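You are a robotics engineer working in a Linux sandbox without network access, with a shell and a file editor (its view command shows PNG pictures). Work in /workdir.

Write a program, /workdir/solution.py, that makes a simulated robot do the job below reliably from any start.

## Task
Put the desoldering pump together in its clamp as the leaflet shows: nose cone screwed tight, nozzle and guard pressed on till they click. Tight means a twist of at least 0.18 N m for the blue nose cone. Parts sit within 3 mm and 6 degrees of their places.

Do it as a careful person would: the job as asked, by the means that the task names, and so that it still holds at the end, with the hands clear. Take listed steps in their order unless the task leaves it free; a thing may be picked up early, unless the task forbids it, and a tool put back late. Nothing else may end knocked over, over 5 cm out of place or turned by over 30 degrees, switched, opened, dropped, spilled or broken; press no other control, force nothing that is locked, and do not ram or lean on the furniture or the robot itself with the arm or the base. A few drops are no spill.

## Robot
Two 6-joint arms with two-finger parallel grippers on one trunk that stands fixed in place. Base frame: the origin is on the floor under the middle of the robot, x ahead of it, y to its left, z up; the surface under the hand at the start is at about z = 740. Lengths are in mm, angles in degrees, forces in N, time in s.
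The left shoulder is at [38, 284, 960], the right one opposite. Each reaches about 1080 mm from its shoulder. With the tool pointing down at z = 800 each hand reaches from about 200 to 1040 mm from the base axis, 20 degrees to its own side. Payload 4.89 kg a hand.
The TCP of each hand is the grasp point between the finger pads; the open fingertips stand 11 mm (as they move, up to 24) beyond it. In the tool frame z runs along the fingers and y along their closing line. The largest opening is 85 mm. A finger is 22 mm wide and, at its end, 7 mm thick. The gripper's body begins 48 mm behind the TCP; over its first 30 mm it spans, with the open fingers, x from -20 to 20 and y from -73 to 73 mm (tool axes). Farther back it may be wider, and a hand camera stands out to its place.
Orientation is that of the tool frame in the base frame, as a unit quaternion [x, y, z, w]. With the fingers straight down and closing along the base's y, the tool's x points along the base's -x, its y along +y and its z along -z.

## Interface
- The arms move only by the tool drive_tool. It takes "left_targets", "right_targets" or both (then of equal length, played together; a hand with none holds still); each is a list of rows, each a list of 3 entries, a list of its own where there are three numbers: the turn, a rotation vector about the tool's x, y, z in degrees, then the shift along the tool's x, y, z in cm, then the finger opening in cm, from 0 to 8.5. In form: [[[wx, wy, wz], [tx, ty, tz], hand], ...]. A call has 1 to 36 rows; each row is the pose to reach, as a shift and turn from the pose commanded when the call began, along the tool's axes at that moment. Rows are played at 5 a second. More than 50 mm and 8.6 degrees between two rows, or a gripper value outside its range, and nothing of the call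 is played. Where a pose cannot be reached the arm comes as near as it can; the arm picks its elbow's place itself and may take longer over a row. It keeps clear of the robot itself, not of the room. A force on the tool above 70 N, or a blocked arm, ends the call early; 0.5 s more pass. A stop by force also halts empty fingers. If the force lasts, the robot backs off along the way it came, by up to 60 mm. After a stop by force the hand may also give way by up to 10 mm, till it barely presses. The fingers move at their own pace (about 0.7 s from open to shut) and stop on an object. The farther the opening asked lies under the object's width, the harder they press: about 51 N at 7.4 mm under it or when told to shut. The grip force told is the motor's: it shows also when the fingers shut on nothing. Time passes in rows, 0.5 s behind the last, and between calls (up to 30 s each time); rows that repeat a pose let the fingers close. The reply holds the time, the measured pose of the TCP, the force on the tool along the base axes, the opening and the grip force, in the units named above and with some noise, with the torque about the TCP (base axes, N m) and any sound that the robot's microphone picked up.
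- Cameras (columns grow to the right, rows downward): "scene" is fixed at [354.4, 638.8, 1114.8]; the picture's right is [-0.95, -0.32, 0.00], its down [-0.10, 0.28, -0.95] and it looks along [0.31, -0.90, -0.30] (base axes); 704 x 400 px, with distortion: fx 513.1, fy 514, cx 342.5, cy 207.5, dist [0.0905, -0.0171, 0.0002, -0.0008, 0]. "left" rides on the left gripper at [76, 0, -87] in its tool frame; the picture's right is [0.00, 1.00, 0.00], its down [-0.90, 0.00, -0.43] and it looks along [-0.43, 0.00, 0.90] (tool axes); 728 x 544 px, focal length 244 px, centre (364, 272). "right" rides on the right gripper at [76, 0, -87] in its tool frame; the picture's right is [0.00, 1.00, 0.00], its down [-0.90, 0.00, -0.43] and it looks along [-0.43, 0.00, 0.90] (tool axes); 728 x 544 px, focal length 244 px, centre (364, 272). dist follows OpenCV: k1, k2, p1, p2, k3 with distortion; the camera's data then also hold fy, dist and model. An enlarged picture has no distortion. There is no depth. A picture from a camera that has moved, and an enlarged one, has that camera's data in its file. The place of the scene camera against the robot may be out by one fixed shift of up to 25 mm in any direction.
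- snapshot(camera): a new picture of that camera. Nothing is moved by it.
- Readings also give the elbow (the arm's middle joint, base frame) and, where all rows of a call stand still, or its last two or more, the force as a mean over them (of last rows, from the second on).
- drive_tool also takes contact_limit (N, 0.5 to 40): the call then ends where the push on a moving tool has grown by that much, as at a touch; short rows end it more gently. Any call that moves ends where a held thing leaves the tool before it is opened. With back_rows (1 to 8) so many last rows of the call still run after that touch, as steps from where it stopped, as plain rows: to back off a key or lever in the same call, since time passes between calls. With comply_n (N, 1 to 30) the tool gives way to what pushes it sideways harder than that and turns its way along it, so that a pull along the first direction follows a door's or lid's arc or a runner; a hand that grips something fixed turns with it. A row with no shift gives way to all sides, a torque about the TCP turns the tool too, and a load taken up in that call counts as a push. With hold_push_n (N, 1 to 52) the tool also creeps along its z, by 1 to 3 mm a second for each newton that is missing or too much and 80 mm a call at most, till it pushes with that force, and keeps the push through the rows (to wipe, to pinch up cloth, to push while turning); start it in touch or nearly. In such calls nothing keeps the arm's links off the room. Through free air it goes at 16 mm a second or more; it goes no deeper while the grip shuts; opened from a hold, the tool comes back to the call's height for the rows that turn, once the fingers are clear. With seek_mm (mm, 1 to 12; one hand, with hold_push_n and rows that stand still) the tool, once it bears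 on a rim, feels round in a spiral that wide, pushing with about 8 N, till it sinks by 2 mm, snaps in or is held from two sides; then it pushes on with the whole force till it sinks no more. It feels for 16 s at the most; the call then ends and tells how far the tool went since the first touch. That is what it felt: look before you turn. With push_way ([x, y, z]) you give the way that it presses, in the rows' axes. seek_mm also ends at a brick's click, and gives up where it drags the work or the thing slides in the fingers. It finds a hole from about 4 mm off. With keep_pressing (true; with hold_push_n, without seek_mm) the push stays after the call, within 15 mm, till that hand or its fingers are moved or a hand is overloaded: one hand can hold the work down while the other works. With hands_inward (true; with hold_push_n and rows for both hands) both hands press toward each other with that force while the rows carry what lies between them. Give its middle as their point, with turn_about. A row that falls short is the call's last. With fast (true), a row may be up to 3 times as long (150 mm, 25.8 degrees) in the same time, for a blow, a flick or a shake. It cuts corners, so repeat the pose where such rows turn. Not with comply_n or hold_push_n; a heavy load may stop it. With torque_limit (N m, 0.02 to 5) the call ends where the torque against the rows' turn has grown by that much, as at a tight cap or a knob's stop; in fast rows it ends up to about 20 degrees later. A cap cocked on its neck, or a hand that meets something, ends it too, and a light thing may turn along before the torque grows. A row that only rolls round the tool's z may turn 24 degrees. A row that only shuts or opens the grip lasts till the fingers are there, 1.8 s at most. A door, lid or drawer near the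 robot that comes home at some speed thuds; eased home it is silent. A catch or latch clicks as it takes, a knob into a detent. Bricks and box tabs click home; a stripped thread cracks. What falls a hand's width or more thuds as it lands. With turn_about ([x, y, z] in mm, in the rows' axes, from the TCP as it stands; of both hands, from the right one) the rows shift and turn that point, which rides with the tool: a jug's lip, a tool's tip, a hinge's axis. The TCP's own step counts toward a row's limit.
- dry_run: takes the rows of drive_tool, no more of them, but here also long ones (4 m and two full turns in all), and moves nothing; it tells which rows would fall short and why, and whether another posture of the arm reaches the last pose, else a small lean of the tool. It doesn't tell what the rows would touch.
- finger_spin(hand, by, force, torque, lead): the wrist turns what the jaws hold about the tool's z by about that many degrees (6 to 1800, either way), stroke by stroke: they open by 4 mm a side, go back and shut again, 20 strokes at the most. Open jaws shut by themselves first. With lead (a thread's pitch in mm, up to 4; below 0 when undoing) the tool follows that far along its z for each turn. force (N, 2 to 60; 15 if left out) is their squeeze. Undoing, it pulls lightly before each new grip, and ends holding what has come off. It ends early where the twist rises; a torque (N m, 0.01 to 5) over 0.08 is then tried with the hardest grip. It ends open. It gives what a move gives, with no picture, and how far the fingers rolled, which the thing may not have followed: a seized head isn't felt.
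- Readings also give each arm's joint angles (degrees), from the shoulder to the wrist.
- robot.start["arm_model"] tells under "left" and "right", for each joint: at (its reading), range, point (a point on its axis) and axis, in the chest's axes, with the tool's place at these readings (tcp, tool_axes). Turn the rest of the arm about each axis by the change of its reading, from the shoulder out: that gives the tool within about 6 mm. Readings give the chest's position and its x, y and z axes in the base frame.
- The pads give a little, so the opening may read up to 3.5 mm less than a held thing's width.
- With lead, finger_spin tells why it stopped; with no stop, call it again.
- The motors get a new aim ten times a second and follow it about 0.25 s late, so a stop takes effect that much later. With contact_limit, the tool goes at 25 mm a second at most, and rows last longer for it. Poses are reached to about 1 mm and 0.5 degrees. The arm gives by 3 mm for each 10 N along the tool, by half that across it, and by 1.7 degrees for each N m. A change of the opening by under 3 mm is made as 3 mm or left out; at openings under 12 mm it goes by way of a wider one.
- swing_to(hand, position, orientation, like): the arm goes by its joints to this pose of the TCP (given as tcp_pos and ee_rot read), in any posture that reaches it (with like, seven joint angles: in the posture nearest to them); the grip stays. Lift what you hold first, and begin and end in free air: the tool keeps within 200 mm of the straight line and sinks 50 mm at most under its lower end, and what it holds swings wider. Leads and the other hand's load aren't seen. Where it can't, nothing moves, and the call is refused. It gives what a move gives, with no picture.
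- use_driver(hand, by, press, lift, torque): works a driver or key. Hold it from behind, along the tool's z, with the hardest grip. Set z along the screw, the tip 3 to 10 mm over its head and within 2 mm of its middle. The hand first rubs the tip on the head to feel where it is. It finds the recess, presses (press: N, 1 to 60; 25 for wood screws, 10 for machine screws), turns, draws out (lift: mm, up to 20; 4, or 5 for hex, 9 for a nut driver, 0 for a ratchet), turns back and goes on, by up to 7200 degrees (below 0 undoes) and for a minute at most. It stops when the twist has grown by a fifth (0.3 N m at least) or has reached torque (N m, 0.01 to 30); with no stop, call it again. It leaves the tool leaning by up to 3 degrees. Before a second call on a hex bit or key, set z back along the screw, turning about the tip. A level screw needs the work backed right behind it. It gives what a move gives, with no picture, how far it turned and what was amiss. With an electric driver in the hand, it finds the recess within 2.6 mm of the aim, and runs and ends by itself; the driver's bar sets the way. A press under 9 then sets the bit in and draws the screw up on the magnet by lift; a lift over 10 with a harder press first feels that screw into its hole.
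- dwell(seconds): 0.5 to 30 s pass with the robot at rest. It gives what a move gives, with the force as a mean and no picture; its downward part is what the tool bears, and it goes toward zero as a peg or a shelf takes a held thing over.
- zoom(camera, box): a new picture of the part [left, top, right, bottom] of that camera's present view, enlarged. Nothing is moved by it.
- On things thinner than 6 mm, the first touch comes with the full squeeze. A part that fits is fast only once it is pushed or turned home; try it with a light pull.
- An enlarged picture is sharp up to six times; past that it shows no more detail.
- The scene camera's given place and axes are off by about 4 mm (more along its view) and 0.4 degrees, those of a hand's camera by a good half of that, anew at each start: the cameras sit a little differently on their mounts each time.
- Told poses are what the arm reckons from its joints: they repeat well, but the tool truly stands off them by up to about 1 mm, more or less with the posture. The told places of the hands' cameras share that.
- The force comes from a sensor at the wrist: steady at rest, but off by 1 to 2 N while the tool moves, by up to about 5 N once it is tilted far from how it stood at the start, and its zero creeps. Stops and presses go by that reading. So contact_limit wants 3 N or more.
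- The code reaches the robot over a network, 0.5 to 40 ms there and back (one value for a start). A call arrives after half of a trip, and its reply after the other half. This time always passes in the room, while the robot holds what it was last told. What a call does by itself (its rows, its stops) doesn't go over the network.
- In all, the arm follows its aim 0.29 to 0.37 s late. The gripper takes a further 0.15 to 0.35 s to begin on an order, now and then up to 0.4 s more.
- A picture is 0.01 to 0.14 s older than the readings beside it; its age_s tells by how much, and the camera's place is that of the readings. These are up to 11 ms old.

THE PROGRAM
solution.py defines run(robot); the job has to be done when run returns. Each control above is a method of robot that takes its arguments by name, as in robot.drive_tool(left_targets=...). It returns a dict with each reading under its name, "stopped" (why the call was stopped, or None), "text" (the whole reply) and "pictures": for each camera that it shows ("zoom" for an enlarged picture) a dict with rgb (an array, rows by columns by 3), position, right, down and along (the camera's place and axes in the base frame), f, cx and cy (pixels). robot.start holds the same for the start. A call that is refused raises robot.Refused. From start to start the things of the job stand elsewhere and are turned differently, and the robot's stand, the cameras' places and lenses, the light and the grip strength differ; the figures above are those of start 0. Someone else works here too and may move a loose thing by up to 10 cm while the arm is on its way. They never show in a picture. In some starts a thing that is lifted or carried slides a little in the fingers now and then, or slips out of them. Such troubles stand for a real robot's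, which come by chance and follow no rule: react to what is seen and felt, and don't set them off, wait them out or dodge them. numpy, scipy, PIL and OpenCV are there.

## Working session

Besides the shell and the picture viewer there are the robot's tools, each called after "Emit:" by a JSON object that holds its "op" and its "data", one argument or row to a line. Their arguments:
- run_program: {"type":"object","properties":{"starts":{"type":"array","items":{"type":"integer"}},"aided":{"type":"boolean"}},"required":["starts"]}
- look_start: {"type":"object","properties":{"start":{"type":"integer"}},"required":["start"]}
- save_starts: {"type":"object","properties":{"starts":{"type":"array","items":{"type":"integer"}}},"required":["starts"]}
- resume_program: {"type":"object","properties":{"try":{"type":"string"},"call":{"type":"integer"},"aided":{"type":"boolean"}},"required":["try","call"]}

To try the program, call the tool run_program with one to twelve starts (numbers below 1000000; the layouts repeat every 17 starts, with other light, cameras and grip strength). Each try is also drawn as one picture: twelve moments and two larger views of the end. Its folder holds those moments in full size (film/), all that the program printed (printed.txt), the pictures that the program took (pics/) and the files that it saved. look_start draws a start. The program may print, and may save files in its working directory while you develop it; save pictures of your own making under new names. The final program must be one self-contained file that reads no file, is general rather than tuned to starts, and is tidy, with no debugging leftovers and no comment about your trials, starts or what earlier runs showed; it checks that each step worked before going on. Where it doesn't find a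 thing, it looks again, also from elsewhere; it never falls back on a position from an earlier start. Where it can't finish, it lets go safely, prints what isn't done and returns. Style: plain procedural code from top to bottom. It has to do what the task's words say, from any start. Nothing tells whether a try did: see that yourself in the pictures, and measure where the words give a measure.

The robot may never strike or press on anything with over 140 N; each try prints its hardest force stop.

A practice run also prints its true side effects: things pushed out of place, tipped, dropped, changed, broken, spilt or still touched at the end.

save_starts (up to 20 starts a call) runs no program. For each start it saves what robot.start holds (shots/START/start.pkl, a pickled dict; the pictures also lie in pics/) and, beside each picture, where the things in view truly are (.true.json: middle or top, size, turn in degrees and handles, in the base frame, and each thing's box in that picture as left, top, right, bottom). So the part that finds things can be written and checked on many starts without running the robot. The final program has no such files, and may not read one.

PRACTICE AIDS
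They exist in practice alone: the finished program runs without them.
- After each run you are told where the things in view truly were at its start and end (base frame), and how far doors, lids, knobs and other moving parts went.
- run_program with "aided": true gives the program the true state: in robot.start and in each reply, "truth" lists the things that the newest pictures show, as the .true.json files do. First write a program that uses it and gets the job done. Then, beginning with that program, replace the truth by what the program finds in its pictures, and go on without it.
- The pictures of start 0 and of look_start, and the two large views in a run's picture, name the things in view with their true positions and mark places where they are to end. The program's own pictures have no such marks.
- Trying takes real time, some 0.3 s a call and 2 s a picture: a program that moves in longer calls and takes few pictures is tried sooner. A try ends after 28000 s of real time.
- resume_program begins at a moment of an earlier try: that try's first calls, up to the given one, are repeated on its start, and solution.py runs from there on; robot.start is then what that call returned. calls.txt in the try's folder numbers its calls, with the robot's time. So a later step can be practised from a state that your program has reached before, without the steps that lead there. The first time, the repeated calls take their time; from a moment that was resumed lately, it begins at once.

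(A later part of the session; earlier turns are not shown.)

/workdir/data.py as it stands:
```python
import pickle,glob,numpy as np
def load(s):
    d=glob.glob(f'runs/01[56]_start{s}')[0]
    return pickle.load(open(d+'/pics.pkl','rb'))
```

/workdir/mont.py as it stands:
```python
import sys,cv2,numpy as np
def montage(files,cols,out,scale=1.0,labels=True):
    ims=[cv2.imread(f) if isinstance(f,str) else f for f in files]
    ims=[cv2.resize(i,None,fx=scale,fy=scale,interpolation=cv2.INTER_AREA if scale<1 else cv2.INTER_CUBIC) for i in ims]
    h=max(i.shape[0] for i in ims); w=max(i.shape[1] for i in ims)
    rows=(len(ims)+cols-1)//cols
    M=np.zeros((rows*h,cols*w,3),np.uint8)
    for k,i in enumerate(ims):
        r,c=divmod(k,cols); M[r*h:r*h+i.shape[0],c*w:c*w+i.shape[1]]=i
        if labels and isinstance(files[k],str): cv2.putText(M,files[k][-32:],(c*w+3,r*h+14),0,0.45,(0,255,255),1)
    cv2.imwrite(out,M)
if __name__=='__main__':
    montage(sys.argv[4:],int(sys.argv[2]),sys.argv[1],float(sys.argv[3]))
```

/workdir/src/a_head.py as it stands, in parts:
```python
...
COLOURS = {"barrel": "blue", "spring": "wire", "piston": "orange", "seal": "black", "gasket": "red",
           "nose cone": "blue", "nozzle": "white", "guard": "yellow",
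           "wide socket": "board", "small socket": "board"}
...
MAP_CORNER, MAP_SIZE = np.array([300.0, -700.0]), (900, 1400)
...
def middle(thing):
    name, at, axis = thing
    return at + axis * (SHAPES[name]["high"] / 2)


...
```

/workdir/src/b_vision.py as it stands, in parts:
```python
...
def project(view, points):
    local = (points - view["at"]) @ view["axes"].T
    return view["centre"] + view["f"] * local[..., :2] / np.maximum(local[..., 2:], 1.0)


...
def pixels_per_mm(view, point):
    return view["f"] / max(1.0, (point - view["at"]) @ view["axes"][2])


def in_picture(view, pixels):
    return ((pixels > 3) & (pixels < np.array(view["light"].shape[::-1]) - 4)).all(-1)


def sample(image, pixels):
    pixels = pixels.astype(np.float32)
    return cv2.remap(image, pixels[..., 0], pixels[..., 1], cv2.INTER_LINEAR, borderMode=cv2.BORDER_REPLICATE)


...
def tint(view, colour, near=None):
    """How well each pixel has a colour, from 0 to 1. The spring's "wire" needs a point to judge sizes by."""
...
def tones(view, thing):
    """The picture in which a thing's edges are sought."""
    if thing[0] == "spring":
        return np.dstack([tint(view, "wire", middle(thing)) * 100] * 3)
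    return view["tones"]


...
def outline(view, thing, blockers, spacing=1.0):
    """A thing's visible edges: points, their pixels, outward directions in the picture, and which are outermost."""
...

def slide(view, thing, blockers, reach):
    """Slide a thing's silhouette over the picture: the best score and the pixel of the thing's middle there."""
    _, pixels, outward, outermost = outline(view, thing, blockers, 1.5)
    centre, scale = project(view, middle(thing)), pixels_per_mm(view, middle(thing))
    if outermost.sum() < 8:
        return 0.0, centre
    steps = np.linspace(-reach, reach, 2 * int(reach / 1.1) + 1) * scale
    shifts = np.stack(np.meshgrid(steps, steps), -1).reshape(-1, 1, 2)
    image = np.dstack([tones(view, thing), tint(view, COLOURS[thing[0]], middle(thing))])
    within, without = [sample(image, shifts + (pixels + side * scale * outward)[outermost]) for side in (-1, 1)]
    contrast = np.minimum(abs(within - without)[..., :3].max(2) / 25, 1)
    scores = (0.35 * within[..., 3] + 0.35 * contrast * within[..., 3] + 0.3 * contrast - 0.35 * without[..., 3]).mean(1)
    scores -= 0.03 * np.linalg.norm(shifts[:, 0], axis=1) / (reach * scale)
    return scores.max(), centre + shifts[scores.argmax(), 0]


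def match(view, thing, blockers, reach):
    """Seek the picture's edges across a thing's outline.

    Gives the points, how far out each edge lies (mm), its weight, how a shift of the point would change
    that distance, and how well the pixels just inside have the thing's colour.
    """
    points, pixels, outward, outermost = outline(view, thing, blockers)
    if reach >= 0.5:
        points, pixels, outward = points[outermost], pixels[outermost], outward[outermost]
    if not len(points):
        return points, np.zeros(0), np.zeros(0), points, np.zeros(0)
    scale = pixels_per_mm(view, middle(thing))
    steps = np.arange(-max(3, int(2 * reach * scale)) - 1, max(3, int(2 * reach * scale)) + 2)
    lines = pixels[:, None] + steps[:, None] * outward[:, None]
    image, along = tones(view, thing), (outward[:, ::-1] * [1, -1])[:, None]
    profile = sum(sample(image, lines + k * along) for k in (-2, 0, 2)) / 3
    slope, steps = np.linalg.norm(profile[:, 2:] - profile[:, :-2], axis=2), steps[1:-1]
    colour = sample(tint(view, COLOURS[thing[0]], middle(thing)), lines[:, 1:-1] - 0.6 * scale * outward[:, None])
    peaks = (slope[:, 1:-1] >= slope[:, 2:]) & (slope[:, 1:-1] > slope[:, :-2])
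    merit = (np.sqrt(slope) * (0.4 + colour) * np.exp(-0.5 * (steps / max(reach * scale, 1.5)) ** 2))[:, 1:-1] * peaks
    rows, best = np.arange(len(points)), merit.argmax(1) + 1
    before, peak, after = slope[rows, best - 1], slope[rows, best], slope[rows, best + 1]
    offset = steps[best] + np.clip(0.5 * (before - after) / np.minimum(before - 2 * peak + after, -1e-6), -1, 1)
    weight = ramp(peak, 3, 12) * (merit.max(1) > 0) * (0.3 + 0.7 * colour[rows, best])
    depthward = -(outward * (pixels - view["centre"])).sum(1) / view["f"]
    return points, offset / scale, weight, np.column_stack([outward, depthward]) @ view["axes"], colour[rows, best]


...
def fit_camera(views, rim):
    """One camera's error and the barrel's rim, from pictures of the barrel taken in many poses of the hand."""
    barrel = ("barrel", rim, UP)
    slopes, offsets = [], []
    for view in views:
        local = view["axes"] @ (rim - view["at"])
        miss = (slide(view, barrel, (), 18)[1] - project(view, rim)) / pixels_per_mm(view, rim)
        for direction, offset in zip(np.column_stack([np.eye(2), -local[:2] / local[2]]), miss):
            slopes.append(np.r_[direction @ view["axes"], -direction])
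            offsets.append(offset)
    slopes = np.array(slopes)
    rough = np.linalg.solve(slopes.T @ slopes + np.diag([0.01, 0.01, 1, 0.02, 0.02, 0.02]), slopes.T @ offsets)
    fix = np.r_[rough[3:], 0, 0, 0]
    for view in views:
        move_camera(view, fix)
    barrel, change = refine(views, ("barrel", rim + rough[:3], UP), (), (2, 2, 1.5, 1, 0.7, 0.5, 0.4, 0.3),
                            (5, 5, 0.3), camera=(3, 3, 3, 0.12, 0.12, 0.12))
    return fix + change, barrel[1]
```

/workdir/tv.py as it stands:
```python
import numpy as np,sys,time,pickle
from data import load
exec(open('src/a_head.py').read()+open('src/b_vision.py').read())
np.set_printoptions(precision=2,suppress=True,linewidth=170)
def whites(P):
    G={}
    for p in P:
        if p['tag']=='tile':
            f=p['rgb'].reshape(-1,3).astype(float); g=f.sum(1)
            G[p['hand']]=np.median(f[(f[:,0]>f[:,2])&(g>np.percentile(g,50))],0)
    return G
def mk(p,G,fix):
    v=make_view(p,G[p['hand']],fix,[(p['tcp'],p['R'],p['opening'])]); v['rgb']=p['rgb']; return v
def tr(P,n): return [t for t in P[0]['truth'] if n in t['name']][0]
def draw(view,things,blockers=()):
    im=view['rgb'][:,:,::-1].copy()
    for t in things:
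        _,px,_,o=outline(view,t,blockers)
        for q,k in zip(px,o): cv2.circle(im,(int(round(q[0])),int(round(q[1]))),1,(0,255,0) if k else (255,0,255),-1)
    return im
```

Emit:
{"op": "run_program", "data": {
  "starts": [51,52,54,55,57,59,60,62,64,65],
  "aided": true
}}

```text
start 51: the program ran to its end; ended at 94 s after 76 calls; force stops 0; side effects: none; picture: runs/017_start51/film.png
truly, at the start (base frame, mm): clamped pump barrel middle [634.0, -42.0, 813.0], turned 70.0 degrees; long steel spring middle [664.0, 172.0, 796.0], turned -101.0 degrees; orange piston middle [651.0, 103.0, 775.0], turned -101.0 degrees; black piston seal middle [603.0, 184.0, 762.0], turned -101.0 degrees; red fibre gasket middle [590.0, 115.0, 760.0], turned -101.0 degrees; blue nose cone middle [664.0, -181.0, 772.0], turned -33.0 degrees; white nozzle middle [644.0, -279.0, 756.0], turned -169.0 degrees; yellow nozzle guard middle [615.0, -232.0, 759.0], turned 86.0 degrees; piston rest middle [628.0, 143.0, 755.0], turned -101.0 degrees; nozzle rest middle [624.0, -233.0, 751.0], turned -80.0 degrees; blue work t-shirt middle [752.0, 356.0, 783.0], its own corners (two of the hem, then the upper outer ends) [[870.0, 288.0, 742.0], [759.0, 358.0, 741.0], [783.0, 487.0, 741.0], [761.0, 244.0, 741.0]], the middle of its top edge [635.0, 389.0, 743.0], 14% lying open; desoldering pump leaflet middle [861.0, -41.0, 873.0], turned -96.0 degrees
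truly, at the end (base frame, mm): clamped pump barrel middle [634.0, -42.0, 813.0], turned 70.0 degrees; long steel spring middle [664.0, 172.0, 796.0], turned -101.0 degrees; orange piston middle [651.0, 103.0, 775.0], turned -101.0 degrees; black piston seal middle [603.0, 184.0, 762.0], turned -101.0 degrees; red fibre gasket middle [590.0, 115.0, 760.0], turned -101.0 degrees; blue nose cone middle [664.0, -181.0, 772.0], turned -33.0 degrees; white nozzle middle [644.0, -279.0, 756.0], turned -169.0 degrees; yellow nozzle guard middle [615.0, -232.0, 759.0], turned 86.0 degrees; blue work t-shirt middle [752.0, 356.0, 783.0], its own corners (two of the hem, then the upper outer ends) [[870.0, 288.0, 742.0], [759.0, 358.0, 741.0], [783.0, 487.0, 741.0], [761.0, 244.0, 741.0]], the middle of its top edge [635.0, 389.0, 743.0], 14% lying open; nozzle rest middle [624.0, -233.0, 751.0], turned -80.0 degrees; piston rest middle [628.0, 143.0, 755.0], turned -101.0 degrees

start 52: the program ran to its end; ended at 96 s after 76 calls; force stops 0; side effects: none; picture: runs/017_start52/film.png
truly, at the start (base frame, mm): clamped pump barrel middle [631.0, -16.0, 813.0], turned -98.0 degrees; long steel spring middle [697.0, 215.0, 796.0], turned -97.0 degrees; orange piston middle [689.0, 145.0, 775.0], turned -97.0 degrees; black piston seal middle [636.0, 223.0, 762.0], turned -97.0 degrees; red fibre gasket middle [627.0, 153.0, 760.0], turned -97.0 degrees; blue nose cone middle [705.0, -200.0, 772.0], turned 74.0 degrees; white nozzle middle [653.0, -153.0, 756.0], turned -22.0 degrees; yellow nozzle guard middle [631.0, -217.0, 763.0], turned -92.0 degrees; blue work t-shirt middle [778.0, 412.0, 783.0], its own corners (two of the hem,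 then the upper outer ends) [[899.0, 350.0, 742.0], [784.0, 415.0, 741.0], [803.0, 545.0, 741.0], [792.0, 301.0, 741.0]], the middle of its top edge [660.0, 440.0, 743.0], 14% lying open; nozzle rest middle [664.0, -183.0, 751.0], turned -92.0 degrees; piston rest middle [663.0, 184.0, 755.0], turned -97.0 degrees; desoldering pump leaflet middle [893.0, -10.0, 873.0], turned -79.0 degrees
truly, at the end (base frame, mm): clamped pump barrel middle [631.0, -16.0, 813.0], turned -98.0 degrees; long steel spring middle [697.0, 215.0, 796.0], turned -97.0 degrees; orange piston middle [689.0, 145.0, 775.0], turned -97.0 degrees; black piston seal middle [636.0, 223.0, 762.0], turned -97.0 degrees; red fibre gasket middle [627.0, 153.0, 760.0], turned -97.0 degrees; blue nose cone middle [705.0, -200.0, 772.0], turned 74.0 degrees; white nozzle middle [653.0, -153.0, 756.0], turned -22.0 degrees; yellow nozzle guard middle [631.0, -217.0, 763.0], turned -92.0 degrees; blue work t-shirt middle [778.0, 412.0, 783.0], its own corners (two of the hem, then the upper outer ends) [[899.0, 350.0, 742.0], [784.0, 415.0, 741.0], [803.0, 545.0, 741.0], [792.0, 301.0, 741.0]], the middle of its top edge [660.0, 440.0, 743.0], 14% lying open; piston rest middle [663.0, 184.0, 755.0], turned -97.0 degrees; nozzle rest middle [664.0, -183.0, 751.0], turned -92.0 degrees

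start 54: the program ran to its end; ended at 94 s after 76 calls; force stops 0; side effects: none; picture: runs/017_start54/film.png
truly, at the start (base frame, mm): clamped pump barrel middle [662.0, -14.0, 813.0], turned 127.0 degrees; long steel spring middle [700.0, 226.0, 796.0], turned -85.0 degrees; orange piston middle [706.0, 156.0, 775.0], turned -85.0 degrees; black piston seal middle [638.0, 221.0, 762.0], turned -85.0 degrees; red fibre gasket middle [644.0, 151.0, 760.0], turned -85.0 degrees; blue nose cone middle [724.0, -206.0, 772.0], turned -88.0 degrees; white nozzle middle [663.0, -174.0, 769.0], turned -88.0 degrees; yellow nozzle guard middle [731.0, -162.0, 759.0], turned -84.0 degrees; blue work t-shirt middle [790.0, 405.0, 783.0], its own corners (two of the hem, then the upper outer ends) [[911.0, 342.0, 742.0], [797.0, 407.0, 741.0], [815.0, 537.0, 741.0], [805.0, 293.0, 741.0]], the middle of its top edge [672.0, 432.0, 743.0], 14% lying open; piston rest middle [673.0, 188.0, 755.0], turned -85.0 degrees; nozzle rest middle [696.0, -207.0, 751.0], turned -88.0 degrees; desoldering pump leaflet middle [914.0, 32.0, 873.0], turned -94.0 degrees
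truly, at the end (base frame, mm): clamped pump barrel middle [662.0, -14.0, 813.0], turned 127.0 degrees; long steel spring middle [700.0, 226.0, 796.0], turned -85.0 degrees; orange piston middle [706.0, 156.0, 775.0], turned -85.0 degrees; black piston seal middle [638.0, 221.0, 762.0], turned -85.0 degrees; red fibre gasket middle [644.0, 151.0, 760.0], turned -85.0 degrees; blue nose cone middle [724.0, -206.0, 772.0], turned -88.0 degrees; white nozzle middle [663.0, -174.0, 769.0], turned -88.0 degrees; yellow nozzle guard middle [731.0, -162.0, 759.0], turned -84.0 degrees; blue work t-shirt middle [790.0, 405.0, 783.0], its own corners (two of the hem, then the upper outer ends) [[911.0, 342.0, 742.0], [797.0, 407.0, 741.0], [815.0, 537.0, 741.0], [805.0, 293.0, 741.0]], the middle of its top edge [672.0, 432.0, 743.0], 14% lying open; nozzle rest middle [696.0, -207.0, 751.0], turned -88.0 degrees; piston rest middle [673.0, 188.0, 755.0], turned -85.0 degrees

start 55: the program ran to its end; ended at 95 s after 76 calls; force stops 0; side effects: none; picture: runs/017_start55/film.png
truly, at the start (base frame, mm): clamped pump barrel middle [633.0, -99.0, 813.0], turned -97.0 degrees; long steel spring middle [745.0, 129.0, 796.0], turned -94.0 degrees; orange piston middle [740.0, 59.0, 775.0], turned -94.0 degrees; black piston seal middle [683.0, 133.0, 762.0], turned -94.0 degrees; red fibre gasket middle [678.0, 63.0, 760.0], turned -94.0 degrees; blue nose cone middle [672.0, -312.0, 772.0], turned 81.0 degrees; white nozzle middle [638.0, -247.0, 769.0], turned -104.0 degrees; yellow nozzle guard middle [621.0, -315.0, 763.0], turned -104.0 degrees; nozzle rest middle [660.0, -289.0, 751.0], turned -104.0 degrees; piston rest middle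 [713.0, 96.0, 755.0], turned -94.0 degrees; blue work t-shirt middle [875.0, 288.0, 783.0], its own corners (two of the hem, then the upper outer ends) [[979.0, 200.0, 742.0], [882.0, 289.0, 741.0], [929.0, 411.0, 741.0], [864.0, 177.0, 741.0]], the middle of its top edge [766.0, 341.0, 743.0], 14% lying open
truly, at the end (base frame, mm): clamped pump barrel middle [633.0, -99.0, 813.0], turned -97.0 degrees; long steel spring middle [745.0, 129.0, 796.0], turned -94.0 degrees; orange piston middle [740.0, 59.0, 775.0], turned -94.0 degrees; black piston seal middle [683.0, 133.0, 762.0], turned -94.0 degrees; red fibre gasket middle [678.0, 63.0, 760.0], turned -94.0 degrees; blue nose cone middle [672.0, -312.0, 772.0], turned 81.0 degrees; white nozzle middle [638.0, -247.0, 769.0], turned -104.0 degrees; yellow nozzle guard middle [621.0, -315.0, 763.0], turned -104.0 degrees; nozzle rest middle [660.0, -289.0, 751.0], turned -104.0 degrees; blue work t-shirt middle [875.0, 288.0, 783.0], its own corners (two of the hem, then the upper outer ends) [[979.0, 200.0, 742.0], [882.0, 289.0, 741.0], [929.0, 411.0, 741.0], [864.0, 177.0, 741.0]], the middle of its top edge [766.0, 341.0, 743.0], 14% lying open

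start 57: the program ran to its end; ended at 99 s after 76 calls; force stops 0; side effects: none; picture: runs/017_start57/film.png
truly, at the start (base frame, mm): clamped pump barrel middle [812.0, 49.0, 813.0], turned -6.0 degrees; long steel spring middle [778.0, 262.0, 796.0], turned -77.0 degrees; orange piston middle [794.0, 194.0, 775.0], turned -77.0 degrees; black piston seal middle [718.0, 248.0, 762.0], turned -77.0 degrees; red fibre gasket middle [733.0, 180.0, 760.0], turned -77.0 degrees; blue nose cone middle [881.0, -148.0, 772.0], turned -94.0 degrees; white nozzle middle [803.0, -184.0, 756.0], turned -18.0 degrees; yellow nozzle guard middle [825.0, -146.0, 759.0], turned 19.0 degrees; piston rest middle [757.0, 221.0, 755.0], turned -77.0 degrees; blue work t-shirt middle [822.0, 462.0, 783.0], its own corners (two of the hem, then the upper outer ends) [[953.0, 424.0, 742.0], [828.0, 465.0, 741.0], [821.0, 596.0, 741.0], [857.0, 356.0, 741.0]], the middle of its top edge [701.0, 466.0, 743.0], 14% lying open
truly, at the end (base frame, mm): clamped pump barrel middle [812.0, 49.0, 813.0], turned -6.0 degrees; long steel spring middle [778.0, 262.0, 796.0], turned -77.0 degrees; orange piston middle [794.0, 194.0, 775.0], turned -77.0 degrees; black piston seal middle [718.0, 248.0, 762.0], turned -77.0 degrees; red fibre gasket middle [733.0, 180.0, 760.0], turned -77.0 degrees; blue nose cone middle [881.0, -148.0, 772.0], turned -94.0 degrees; white nozzle middle [803.0, -184.0, 756.0], turned -18.0 degrees; yellow nozzle guard middle [825.0, -146.0, 759.0], turned 19.0 degrees; blue work t-shirt middle [822.0, 462.0, 783.0], its own corners (two of the hem, then the upper outer ends) [[953.0, 424.0, 742.0], [828.0, 465.0, 741.0], [821.0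, 596.0, 741.0], [857.0, 356.0, 741.0]], the middle of its top edge [701.0, 466.0, 743.0], 14% lying open; piston rest middle [757.0, 221.0, 755.0], turned -77.0 degrees

start 59: the program ran to its end; ended at 95 s after 76 calls; force stops 0; side effects: none; picture: runs/017_start59/film.png
truly, at the start (base frame, mm): clamped pump barrel middle [676.0, -88.0, 813.0], turned -95.0 degrees; long steel spring middle [746.0, 153.0, 796.0], turned -86.0 degrees; orange piston middle [722.0, 147.0, 762.0], turned 28.0 degrees; black piston seal middle [684.0, 148.0, 762.0], turned -86.0 degrees; red fibre gasket middle [689.0, 78.0, 760.0], turned -86.0 degrees; blue nose cone middle [718.0, -283.0, 772.0], turned -32.0 degrees; white nozzle middle [694.0, -240.0, 769.0], turned -133.0 degrees; yellow nozzle guard middle [646.0, -290.0, 763.0], turned -133.0 degrees; nozzle rest middle [693.0, -287.0, 751.0], turned -133.0 degrees; piston rest middle [719.0, 115.0, 755.0], turned -86.0 degrees
truly, at the end (base frame, mm): clamped pump barrel middle [676.0, -88.0, 813.0], turned -95.0 degrees; long steel spring middle [746.0, 153.0, 796.0], turned -86.0 degrees; orange piston middle [722.0, 147.0, 762.0], turned 28.0 degrees; black piston seal middle [684.0, 148.0, 762.0], turned -86.0 degrees; red fibre gasket middle [689.0, 78.0, 760.0], turned -86.0 degrees; blue nose cone middle [718.0, -283.0, 772.0], turned -32.0 degrees; white nozzle middle [694.0, -240.0, 769.0], turned -133.0 degrees; yellow nozzle guard middle [646.0, -290.0, 763.0], turned -133.0 degrees; nozzle rest middle [693.0, -287.0, 751.0], turned -133.0 degrees; blue work t-shirt middle [870.0, 327.0, 783.0], its own corners (two of the hem, then the upper outer ends) [[981.0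, 247.0, 742.0], [877.0, 328.0, 741.0], [914.0, 454.0, 741.0], [868.0, 215.0, 741.0]], the middle of its top edge [757.0, 371.0, 743.0], 14% lying open

start 60: the program ran to its end; ended at 97 s after 76 calls; force stops 0; side effects: none; picture: runs/017_start60/film.png
truly, at the start (base frame, mm): clamped pump barrel middle [626.0, 98.0, 813.0], turned -147.0 degrees; long steel spring middle [649.0, 333.0, 796.0], turned -84.0 degrees; orange piston middle [694.0, 187.0, 752.0], turned -160.0 degrees; black piston seal middle [587.0, 326.0, 762.0], turned -84.0 degrees; red fibre gasket middle [595.0, 256.0, 760.0], turned -84.0 degrees; blue nose cone middle [679.0, -108.0, 772.0], turned 110.0 degrees; white nozzle middle [667.0, -57.0, 756.0], turned 13.0 degrees; yellow nozzle guard middle [672.0, -19.0, 759.0], turned -164.0 degrees; nozzle rest middle [679.0, -62.0, 751.0], turned -83.0 degrees; piston rest middle [623.0, 295.0, 755.0], turned -84.0 degrees; blue work t-shirt middle [722.0, 535.0, 783.0], its own corners (two of the hem, then the upper outer ends) [[847.0, 482.0, 742.0], [728.0, 538.0, 741.0], [737.0, 669.0, 741.0], [744.0, 425.0, 741.0]], the middle of its top edge [602.0, 554.0, 743.0], 14% lying open; desoldering pump leaflet middle [891.0, 130.0, 873.0], turned -83.0 degrees
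truly, at the end (base frame, mm): clamped pump barrel middle [626.0, 98.0, 813.0], turned -147.0 degrees; long steel spring middle [649.0, 333.0, 796.0], turned -84.0 degrees; orange piston middle [694.0, 187.0, 752.0], turned -160.0 degrees; black piston seal middle [587.0, 326.0, 762.0], turned -84.0 degrees; red fibre gasket middle [595.0, 256.0, 760.0], turned -84.0 degrees; blue nose cone middle [679.0, -108.0, 772.0], turned 110.0 degrees; white nozzle middle [667.0, -57.0, 756.0], turned 13.0 degrees; yellow nozzle guard middle [672.0, -19.0, 759.0], turned -164.0 degrees; piston rest middle [623.0, 295.0, 755.0], turned -84.0 degrees; blue work t-shirt middle [722.0, 535.0, 783.0], its own corners (two of the hem, then the upper outer ends) [[847.0, 482.0, 742.0], [728.0, 538.0, 741.0], [737.0, 669.0, 741.0], [744.0, 425.0, 741.0]], the middle of its top edge [602.0, 554.0, 743.0], 14% lying open

start 62: the program ran to its end; ended at 99 s after 76 calls; force stops 0; side effects: none; picture: runs/017_start62/film.png
truly, at the start (base frame, mm): clamped pump barrel middle [817.0, -31.0, 813.0], turned -17.0 degrees; long steel spring middle [826.0, 207.0, 796.0], turned -85.0 degrees; orange piston middle [832.0, 137.0, 775.0], turned -85.0 degrees; black piston seal middle [764.0, 202.0, 762.0], turned -85.0 degrees; red fibre gasket middle [770.0, 132.0, 760.0], turned -85.0 degrees; blue nose cone middle [887.0, -142.0, 772.0], turned -93.0 degrees; white nozzle middle [850.0, -174.0, 756.0], turned 122.0 degrees; yellow nozzle guard middle [810.0, -234.0, 759.0], turned 1.0 degrees; nozzle rest middle [852.0, -200.0, 751.0], turned -80.0 degrees; piston rest middle [799.0, 170.0, 755.0], turned -85.0 degrees; blue work t-shirt middle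 [876.0, 401.0, 783.0], its own corners (two of the hem, then the upper outer ends) [[1004.0, 355.0, 742.0], [882.0, 404.0, 741.0], [884.0, 535.0, 741.0], [905.0, 292.0, 741.0]], the middle of its top edge [755.0, 413.0, 743.0], 14% lying open
truly, at the end (base frame, mm): clamped pump barrel middle [817.0, -31.0, 813.0], turned -17.0 degrees; long steel spring middle [826.0, 207.0, 796.0], turned -85.0 degrees; orange piston middle [832.0, 137.0, 775.0], turned -85.0 degrees; black piston seal middle [764.0, 202.0, 762.0], turned -85.0 degrees; red fibre gasket middle [770.0, 132.0, 760.0], turned -85.0 degrees; blue nose cone middle [887.0, -142.0, 772.0], turned -93.0 degrees; white nozzle middle [850.0, -174.0, 756.0], turned 122.0 degrees; yellow nozzle guard middle [810.0, -234.0, 759.0], turned 1.0 degrees; blue work t-shirt middle [876.0, 401.0, 783.0], its own corners (two of the hem, then the upper outer ends) [[1004.0, 355.0, 742.0], [882.0, 404.0, 741.0], [884.0, 535.0, 741.0], [905.0, 292.0, 741.0]], the middle of its top edge [755.0, 413.0, 743.0], 14% lying open

start 64: the program ran to its end; ended at 96 s after 76 calls; force stops 0; side effects: none; picture: runs/017_start64/film.png
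truly, at the start (base frame, mm): clamped pump barrel middle [846.0, -21.0, 813.0], turned 42.0 degrees; long steel spring middle [917.0, 200.0, 796.0], turned -95.0 degrees; orange piston middle [922.0, 162.0, 773.0], turned -11.0 degrees; black piston seal middle [855.0, 205.0, 762.0], turned -95.0 degrees; red fibre gasket middle [849.0, 135.0, 760.0], turned -95.0 degrees; blue nose cone middle [914.0, -179.0, 772.0], turned -165.0 degrees; white nozzle middle [835.0, -164.0, 756.0], turned -58.0 degrees; yellow nozzle guard middle [827.0, -221.0, 759.0], turned -8.0 degrees
truly, at the end (base frame, mm): clamped pump barrel middle [890.0, -57.0, 813.0], turned 41.0 degrees; long steel spring middle [917.0, 200.0, 796.0], turned -95.0 degrees; orange piston middle [922.0, 162.0, 773.0], turned -11.0 degrees; black piston seal middle [855.0, 205.0, 762.0], turned -95.0 degrees; red fibre gasket middle [849.0, 135.0, 760.0], turned -95.0 degrees; blue nose cone middle [914.0, -179.0, 772.0], turned -165.0 degrees; white nozzle middle [835.0, -164.0, 756.0], turned -58.0 degrees; yellow nozzle guard middle [827.0, -221.0, 759.0], turned -8.0 degrees

start 65: the program ran to its end; ended at 100 s after 76 calls; force stops 0; side effects: none; picture: runs/017_start65/film.png
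truly, at the start (base frame, mm): clamped pump barrel middle [801.0, -18.0, 813.0], turned -155.0 degrees; long steel spring middle [809.0, 188.0, 796.0], turned -79.0 degrees; orange piston middle [857.0, 35.0, 752.0], turned 24.0 degrees; black piston seal middle [748.0, 176.0, 762.0], turned -79.0 degrees; red fibre gasket middle [762.0, 108.0, 760.0], turned -79.0 degrees; blue nose cone middle [877.0, -222.0, 772.0], turned -110.0 degrees; white nozzle middle [836.0, -130.0, 756.0], turned 15.0 degrees; yellow nozzle guard middle [826.0, -192.0, 759.0], turned -127.0 degrees; piston rest middle [786.0, 148.0, 755.0], turned -79.0 degrees; blue work t-shirt middle [857.0, 396.0, 783.0], its own corners (two of the hem, then the upper outer ends) [[988.0, 360.0, 742.0], [863.0, 399.0, 741.0], [855.0, 531.0, 741.0], [894.0, 290.0, 741.0]], the middle of its top edge [736.0, 399.0, 743.0], 14% lying open
truly, at the end (base frame, mm): clamped pump barrel middle [801.0, -18.0, 813.0], turned -155.0 degrees; long steel spring middle [809.0, 188.0, 796.0], turned -79.0 degrees; orange piston middle [857.0, 35.0, 752.0], turned 24.0 degrees; black piston seal middle [748.0, 176.0, 762.0], turned -79.0 degrees; red fibre gasket middle [762.0, 108.0, 760.0], turned -79.0 degrees; blue nose cone middle [877.0, -222.0, 772.0], turned -110.0 degrees; white nozzle middle [836.0, -130.0, 756.0], turned 15.0 degrees; yellow nozzle guard middle [826.0, -192.0, 759.0], turned -127.0 degrees; blue work t-shirt middle [857.0, 396.0, 783.0], its own corners (two of the hem, then the upper outer ends) [[988.0, 360.0, 742.0], [863.0, 399.0, 741.0], [855.0, 531.0, 741.0], [894.0, 290.0, 741.0]], the middle of its top edge [736.0, 399.0, 743.0], 14% lying open
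```

```bash
cd /workdir && sed -i "s/01\[56\]_start/01[567]_start/" data.py && cat > t3.py <<'E'
from tv import *
from mont import montage
ims=[]
for s in (51,52,57,65):
    ims+=[p['rgb'][:,:,::-1].copy() for p in load(s) if p['tag']=='clamp']
montage(ims,4,'v/a.png',0.62)
P=load(64)
montage([p['rgb'][:,:,::-1].copy() for p in P if p['tag'] in('cal','tile','clamp')],7,'v/b.png',0.25)
E
python3 t3.py
```

```text
(no output)
```

View /workdir/v/a.png

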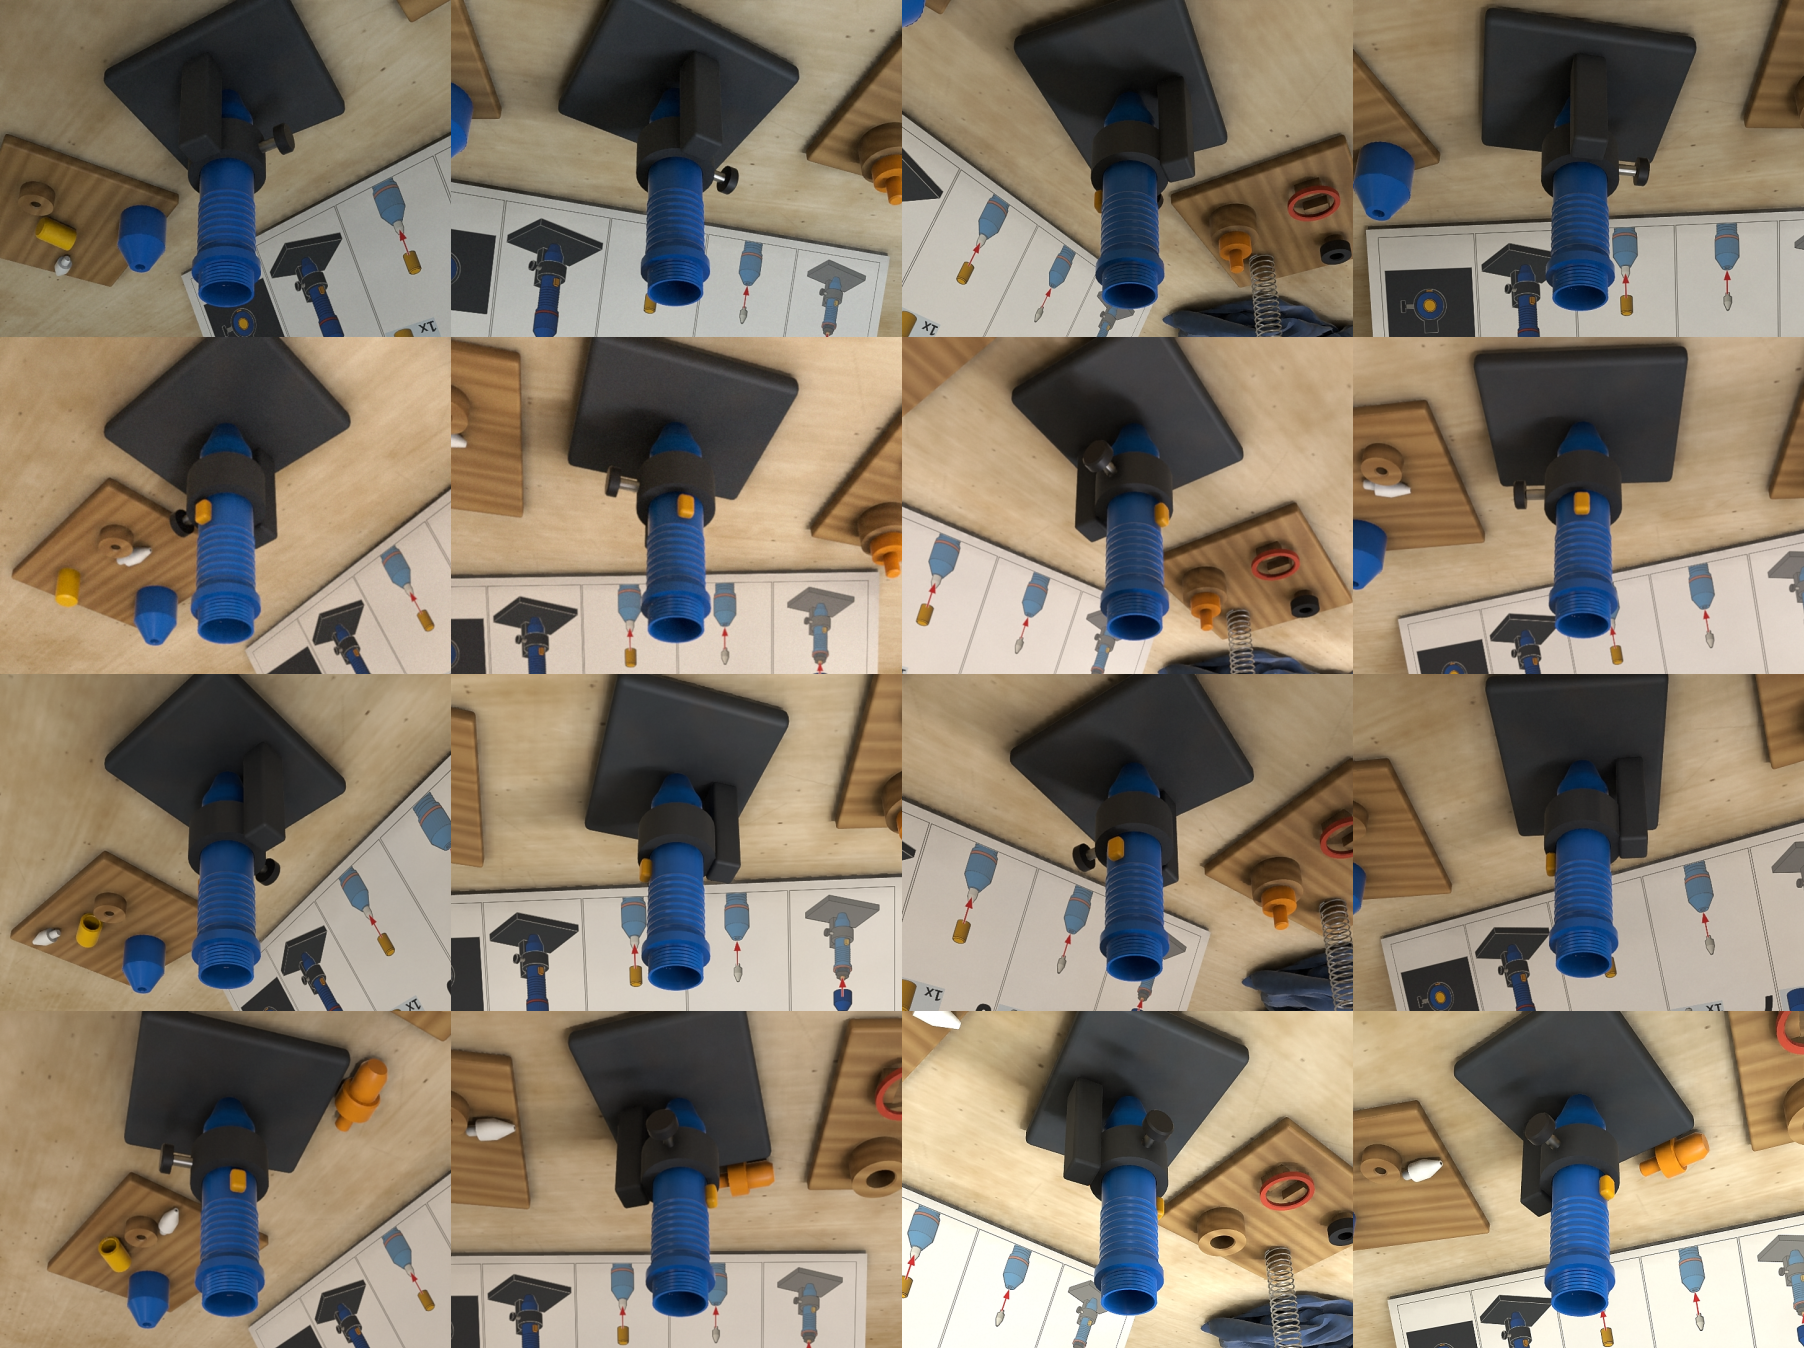

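View /workdir/v/b.png

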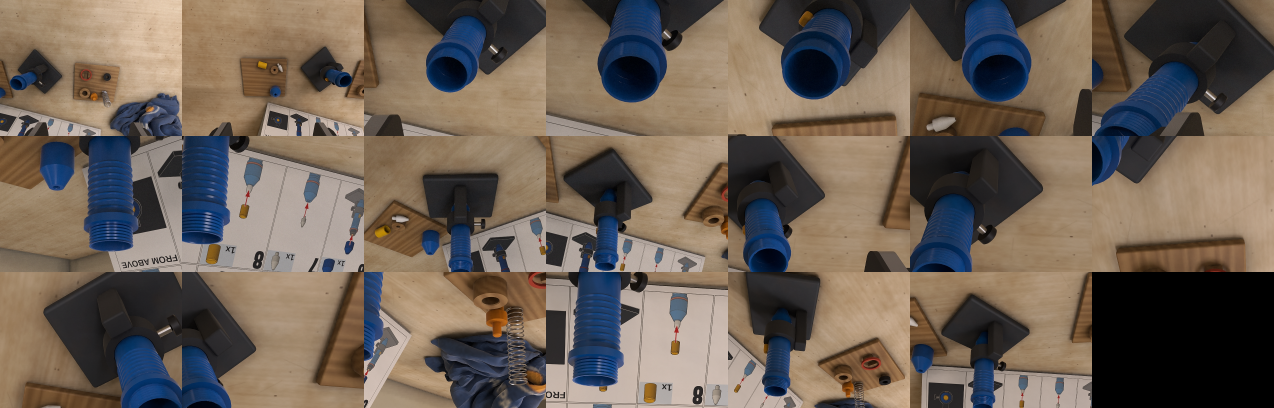

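```bash
cd /workdir && python3 - <<'E'
import re
s=open('src/b_vision.py').read()
a=s.index('def slide('); b=s.index('def match(')
s=s[:a]+'''def slide(views, thing, blockers, reach):
    """Shift a thing by up to reach (along x, y and z) to where its silhouette fits best: the score and the thing."""
    shifts = np.stack(np.meshgrid(*[np.arange(-int(r), int(r) + 1.0) for r in np.broadcast_to(reach, 3)]), -1)
    shifts = shifts.reshape(-1, 3)
    scores = -0.001 * np.linalg.norm(shifts, axis=1)
    for view in views:
        _, pixels, outward, outermost = outline(view, thing, blockers, 1.5)
        if outermost.sum() < 8:
            continue
        scale = pixels_per_mm(view, middle(thing))
        moves = (project(view, middle(thing) + shifts) - project(view, middle(thing))) / scale
        low = moves.min(0)
        grid = np.stack(np.meshgrid(*[np.arange(a, b + 1.2, 1.2) for a, b in zip(low, moves.max(0))]), -1)
        image = np.dstack([tones(view, thing), tint(view, COLOURS[thing[0]], middle(thing))])
        within, without = [sample(image, grid.reshape(-1, 1, 2) * scale + (pixels + side * scale * outward)[outermost])
                           for side in (-1, 1)]
        contrast = np.minimum(abs(within - without)[..., :3].max(2) / 25, 1)
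        fit = (0.35 * (1 + contrast) * within[..., 3] + 0.3 * contrast - 0.35 * without[..., 3]).mean(1)
        scores += sample(fit.reshape(grid.shape[:2]), ((moves - low) / 1.2).reshape(-1, 1, 2))[:, 0] / len(views)
    return scores.max(), (thing[0], thing[1] + shifts[scores.argmax()], thing[2])


'''+s[b:]
s=s.replace("miss = (slide(view, barrel, (), 18)[1] - project(view, rim)) / pixels_per_mm(view, rim)","miss = (project(view, slide([view], barrel, (), 12)[1][1]) - project(view, rim)) / pixels_per_mm(view, rim)")
s=s.replace('''    pixels = pixels.astype(np.float32)
    return cv2.remap(image, pixels[..., 0], pixels[..., 1], cv2.INTER_LINEAR, borderMode=cv2.BORDER_REPLICATE)
''','''    """The image's values at an array of pixels."""
    flat = pixels.reshape(-1, 2).astype(np.float32)
    rows = np.vstack([flat, np.zeros((-len(flat) % 256, 2), np.float32)]).reshape(-1, 256, 2)
    values = cv2.remap(image, rows, None, cv2.INTER_LINEAR, borderMode=cv2.BORDER_REPLICATE)
    return values.reshape(-1, *image.shape[2:])[:len(flat)].reshape(pixels.shape[:-1] + image.shape[2:])
''')
s=s.replace("((moves - low) / 1.2).reshape(-1, 1, 2))[:, 0] / len(views)","(moves - low) / 1.2) / len(views)")
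open('src/b_vision.py','w').write(s)
E
cat > t4.py <<'E'
from tv import *
from mont import montage
ims=[]
for s in (51,52,54,55,57,59,60,62,64,65,41,46):
    P=load(s); G=whites(P)
    vs=[mk(p,G,np.zeros(6)) for p in P if p['tag']=='tile']
    cells=np.stack(np.meshgrid(np.arange(150,750.),np.arange(200,1300.),indexing='ij'),-1)+MAP_CORNER
    pts=np.dstack([cells,np.full(cells.shape[:2],750.)])
    acc=np.zeros(pts.shape); n=np.zeros(pts.shape[:2])
    for v in vs:
        px=project(v,pts); ok=in_picture(v,px)
        w=v['red']-v['blue']
        acc+=sample(np.dstack([tint(v,'cloth'),tint(v,'wood')*.4,tint(v,'board')]),px)*ok[...,None]; n+=ok
    ims.append((acc/np.maximum(n,1)[...,None]*255).astype(np.uint8))
montage(ims,3,'v/a.png',0.55)
E
python3 t4.py
```

```text
(no output)
```

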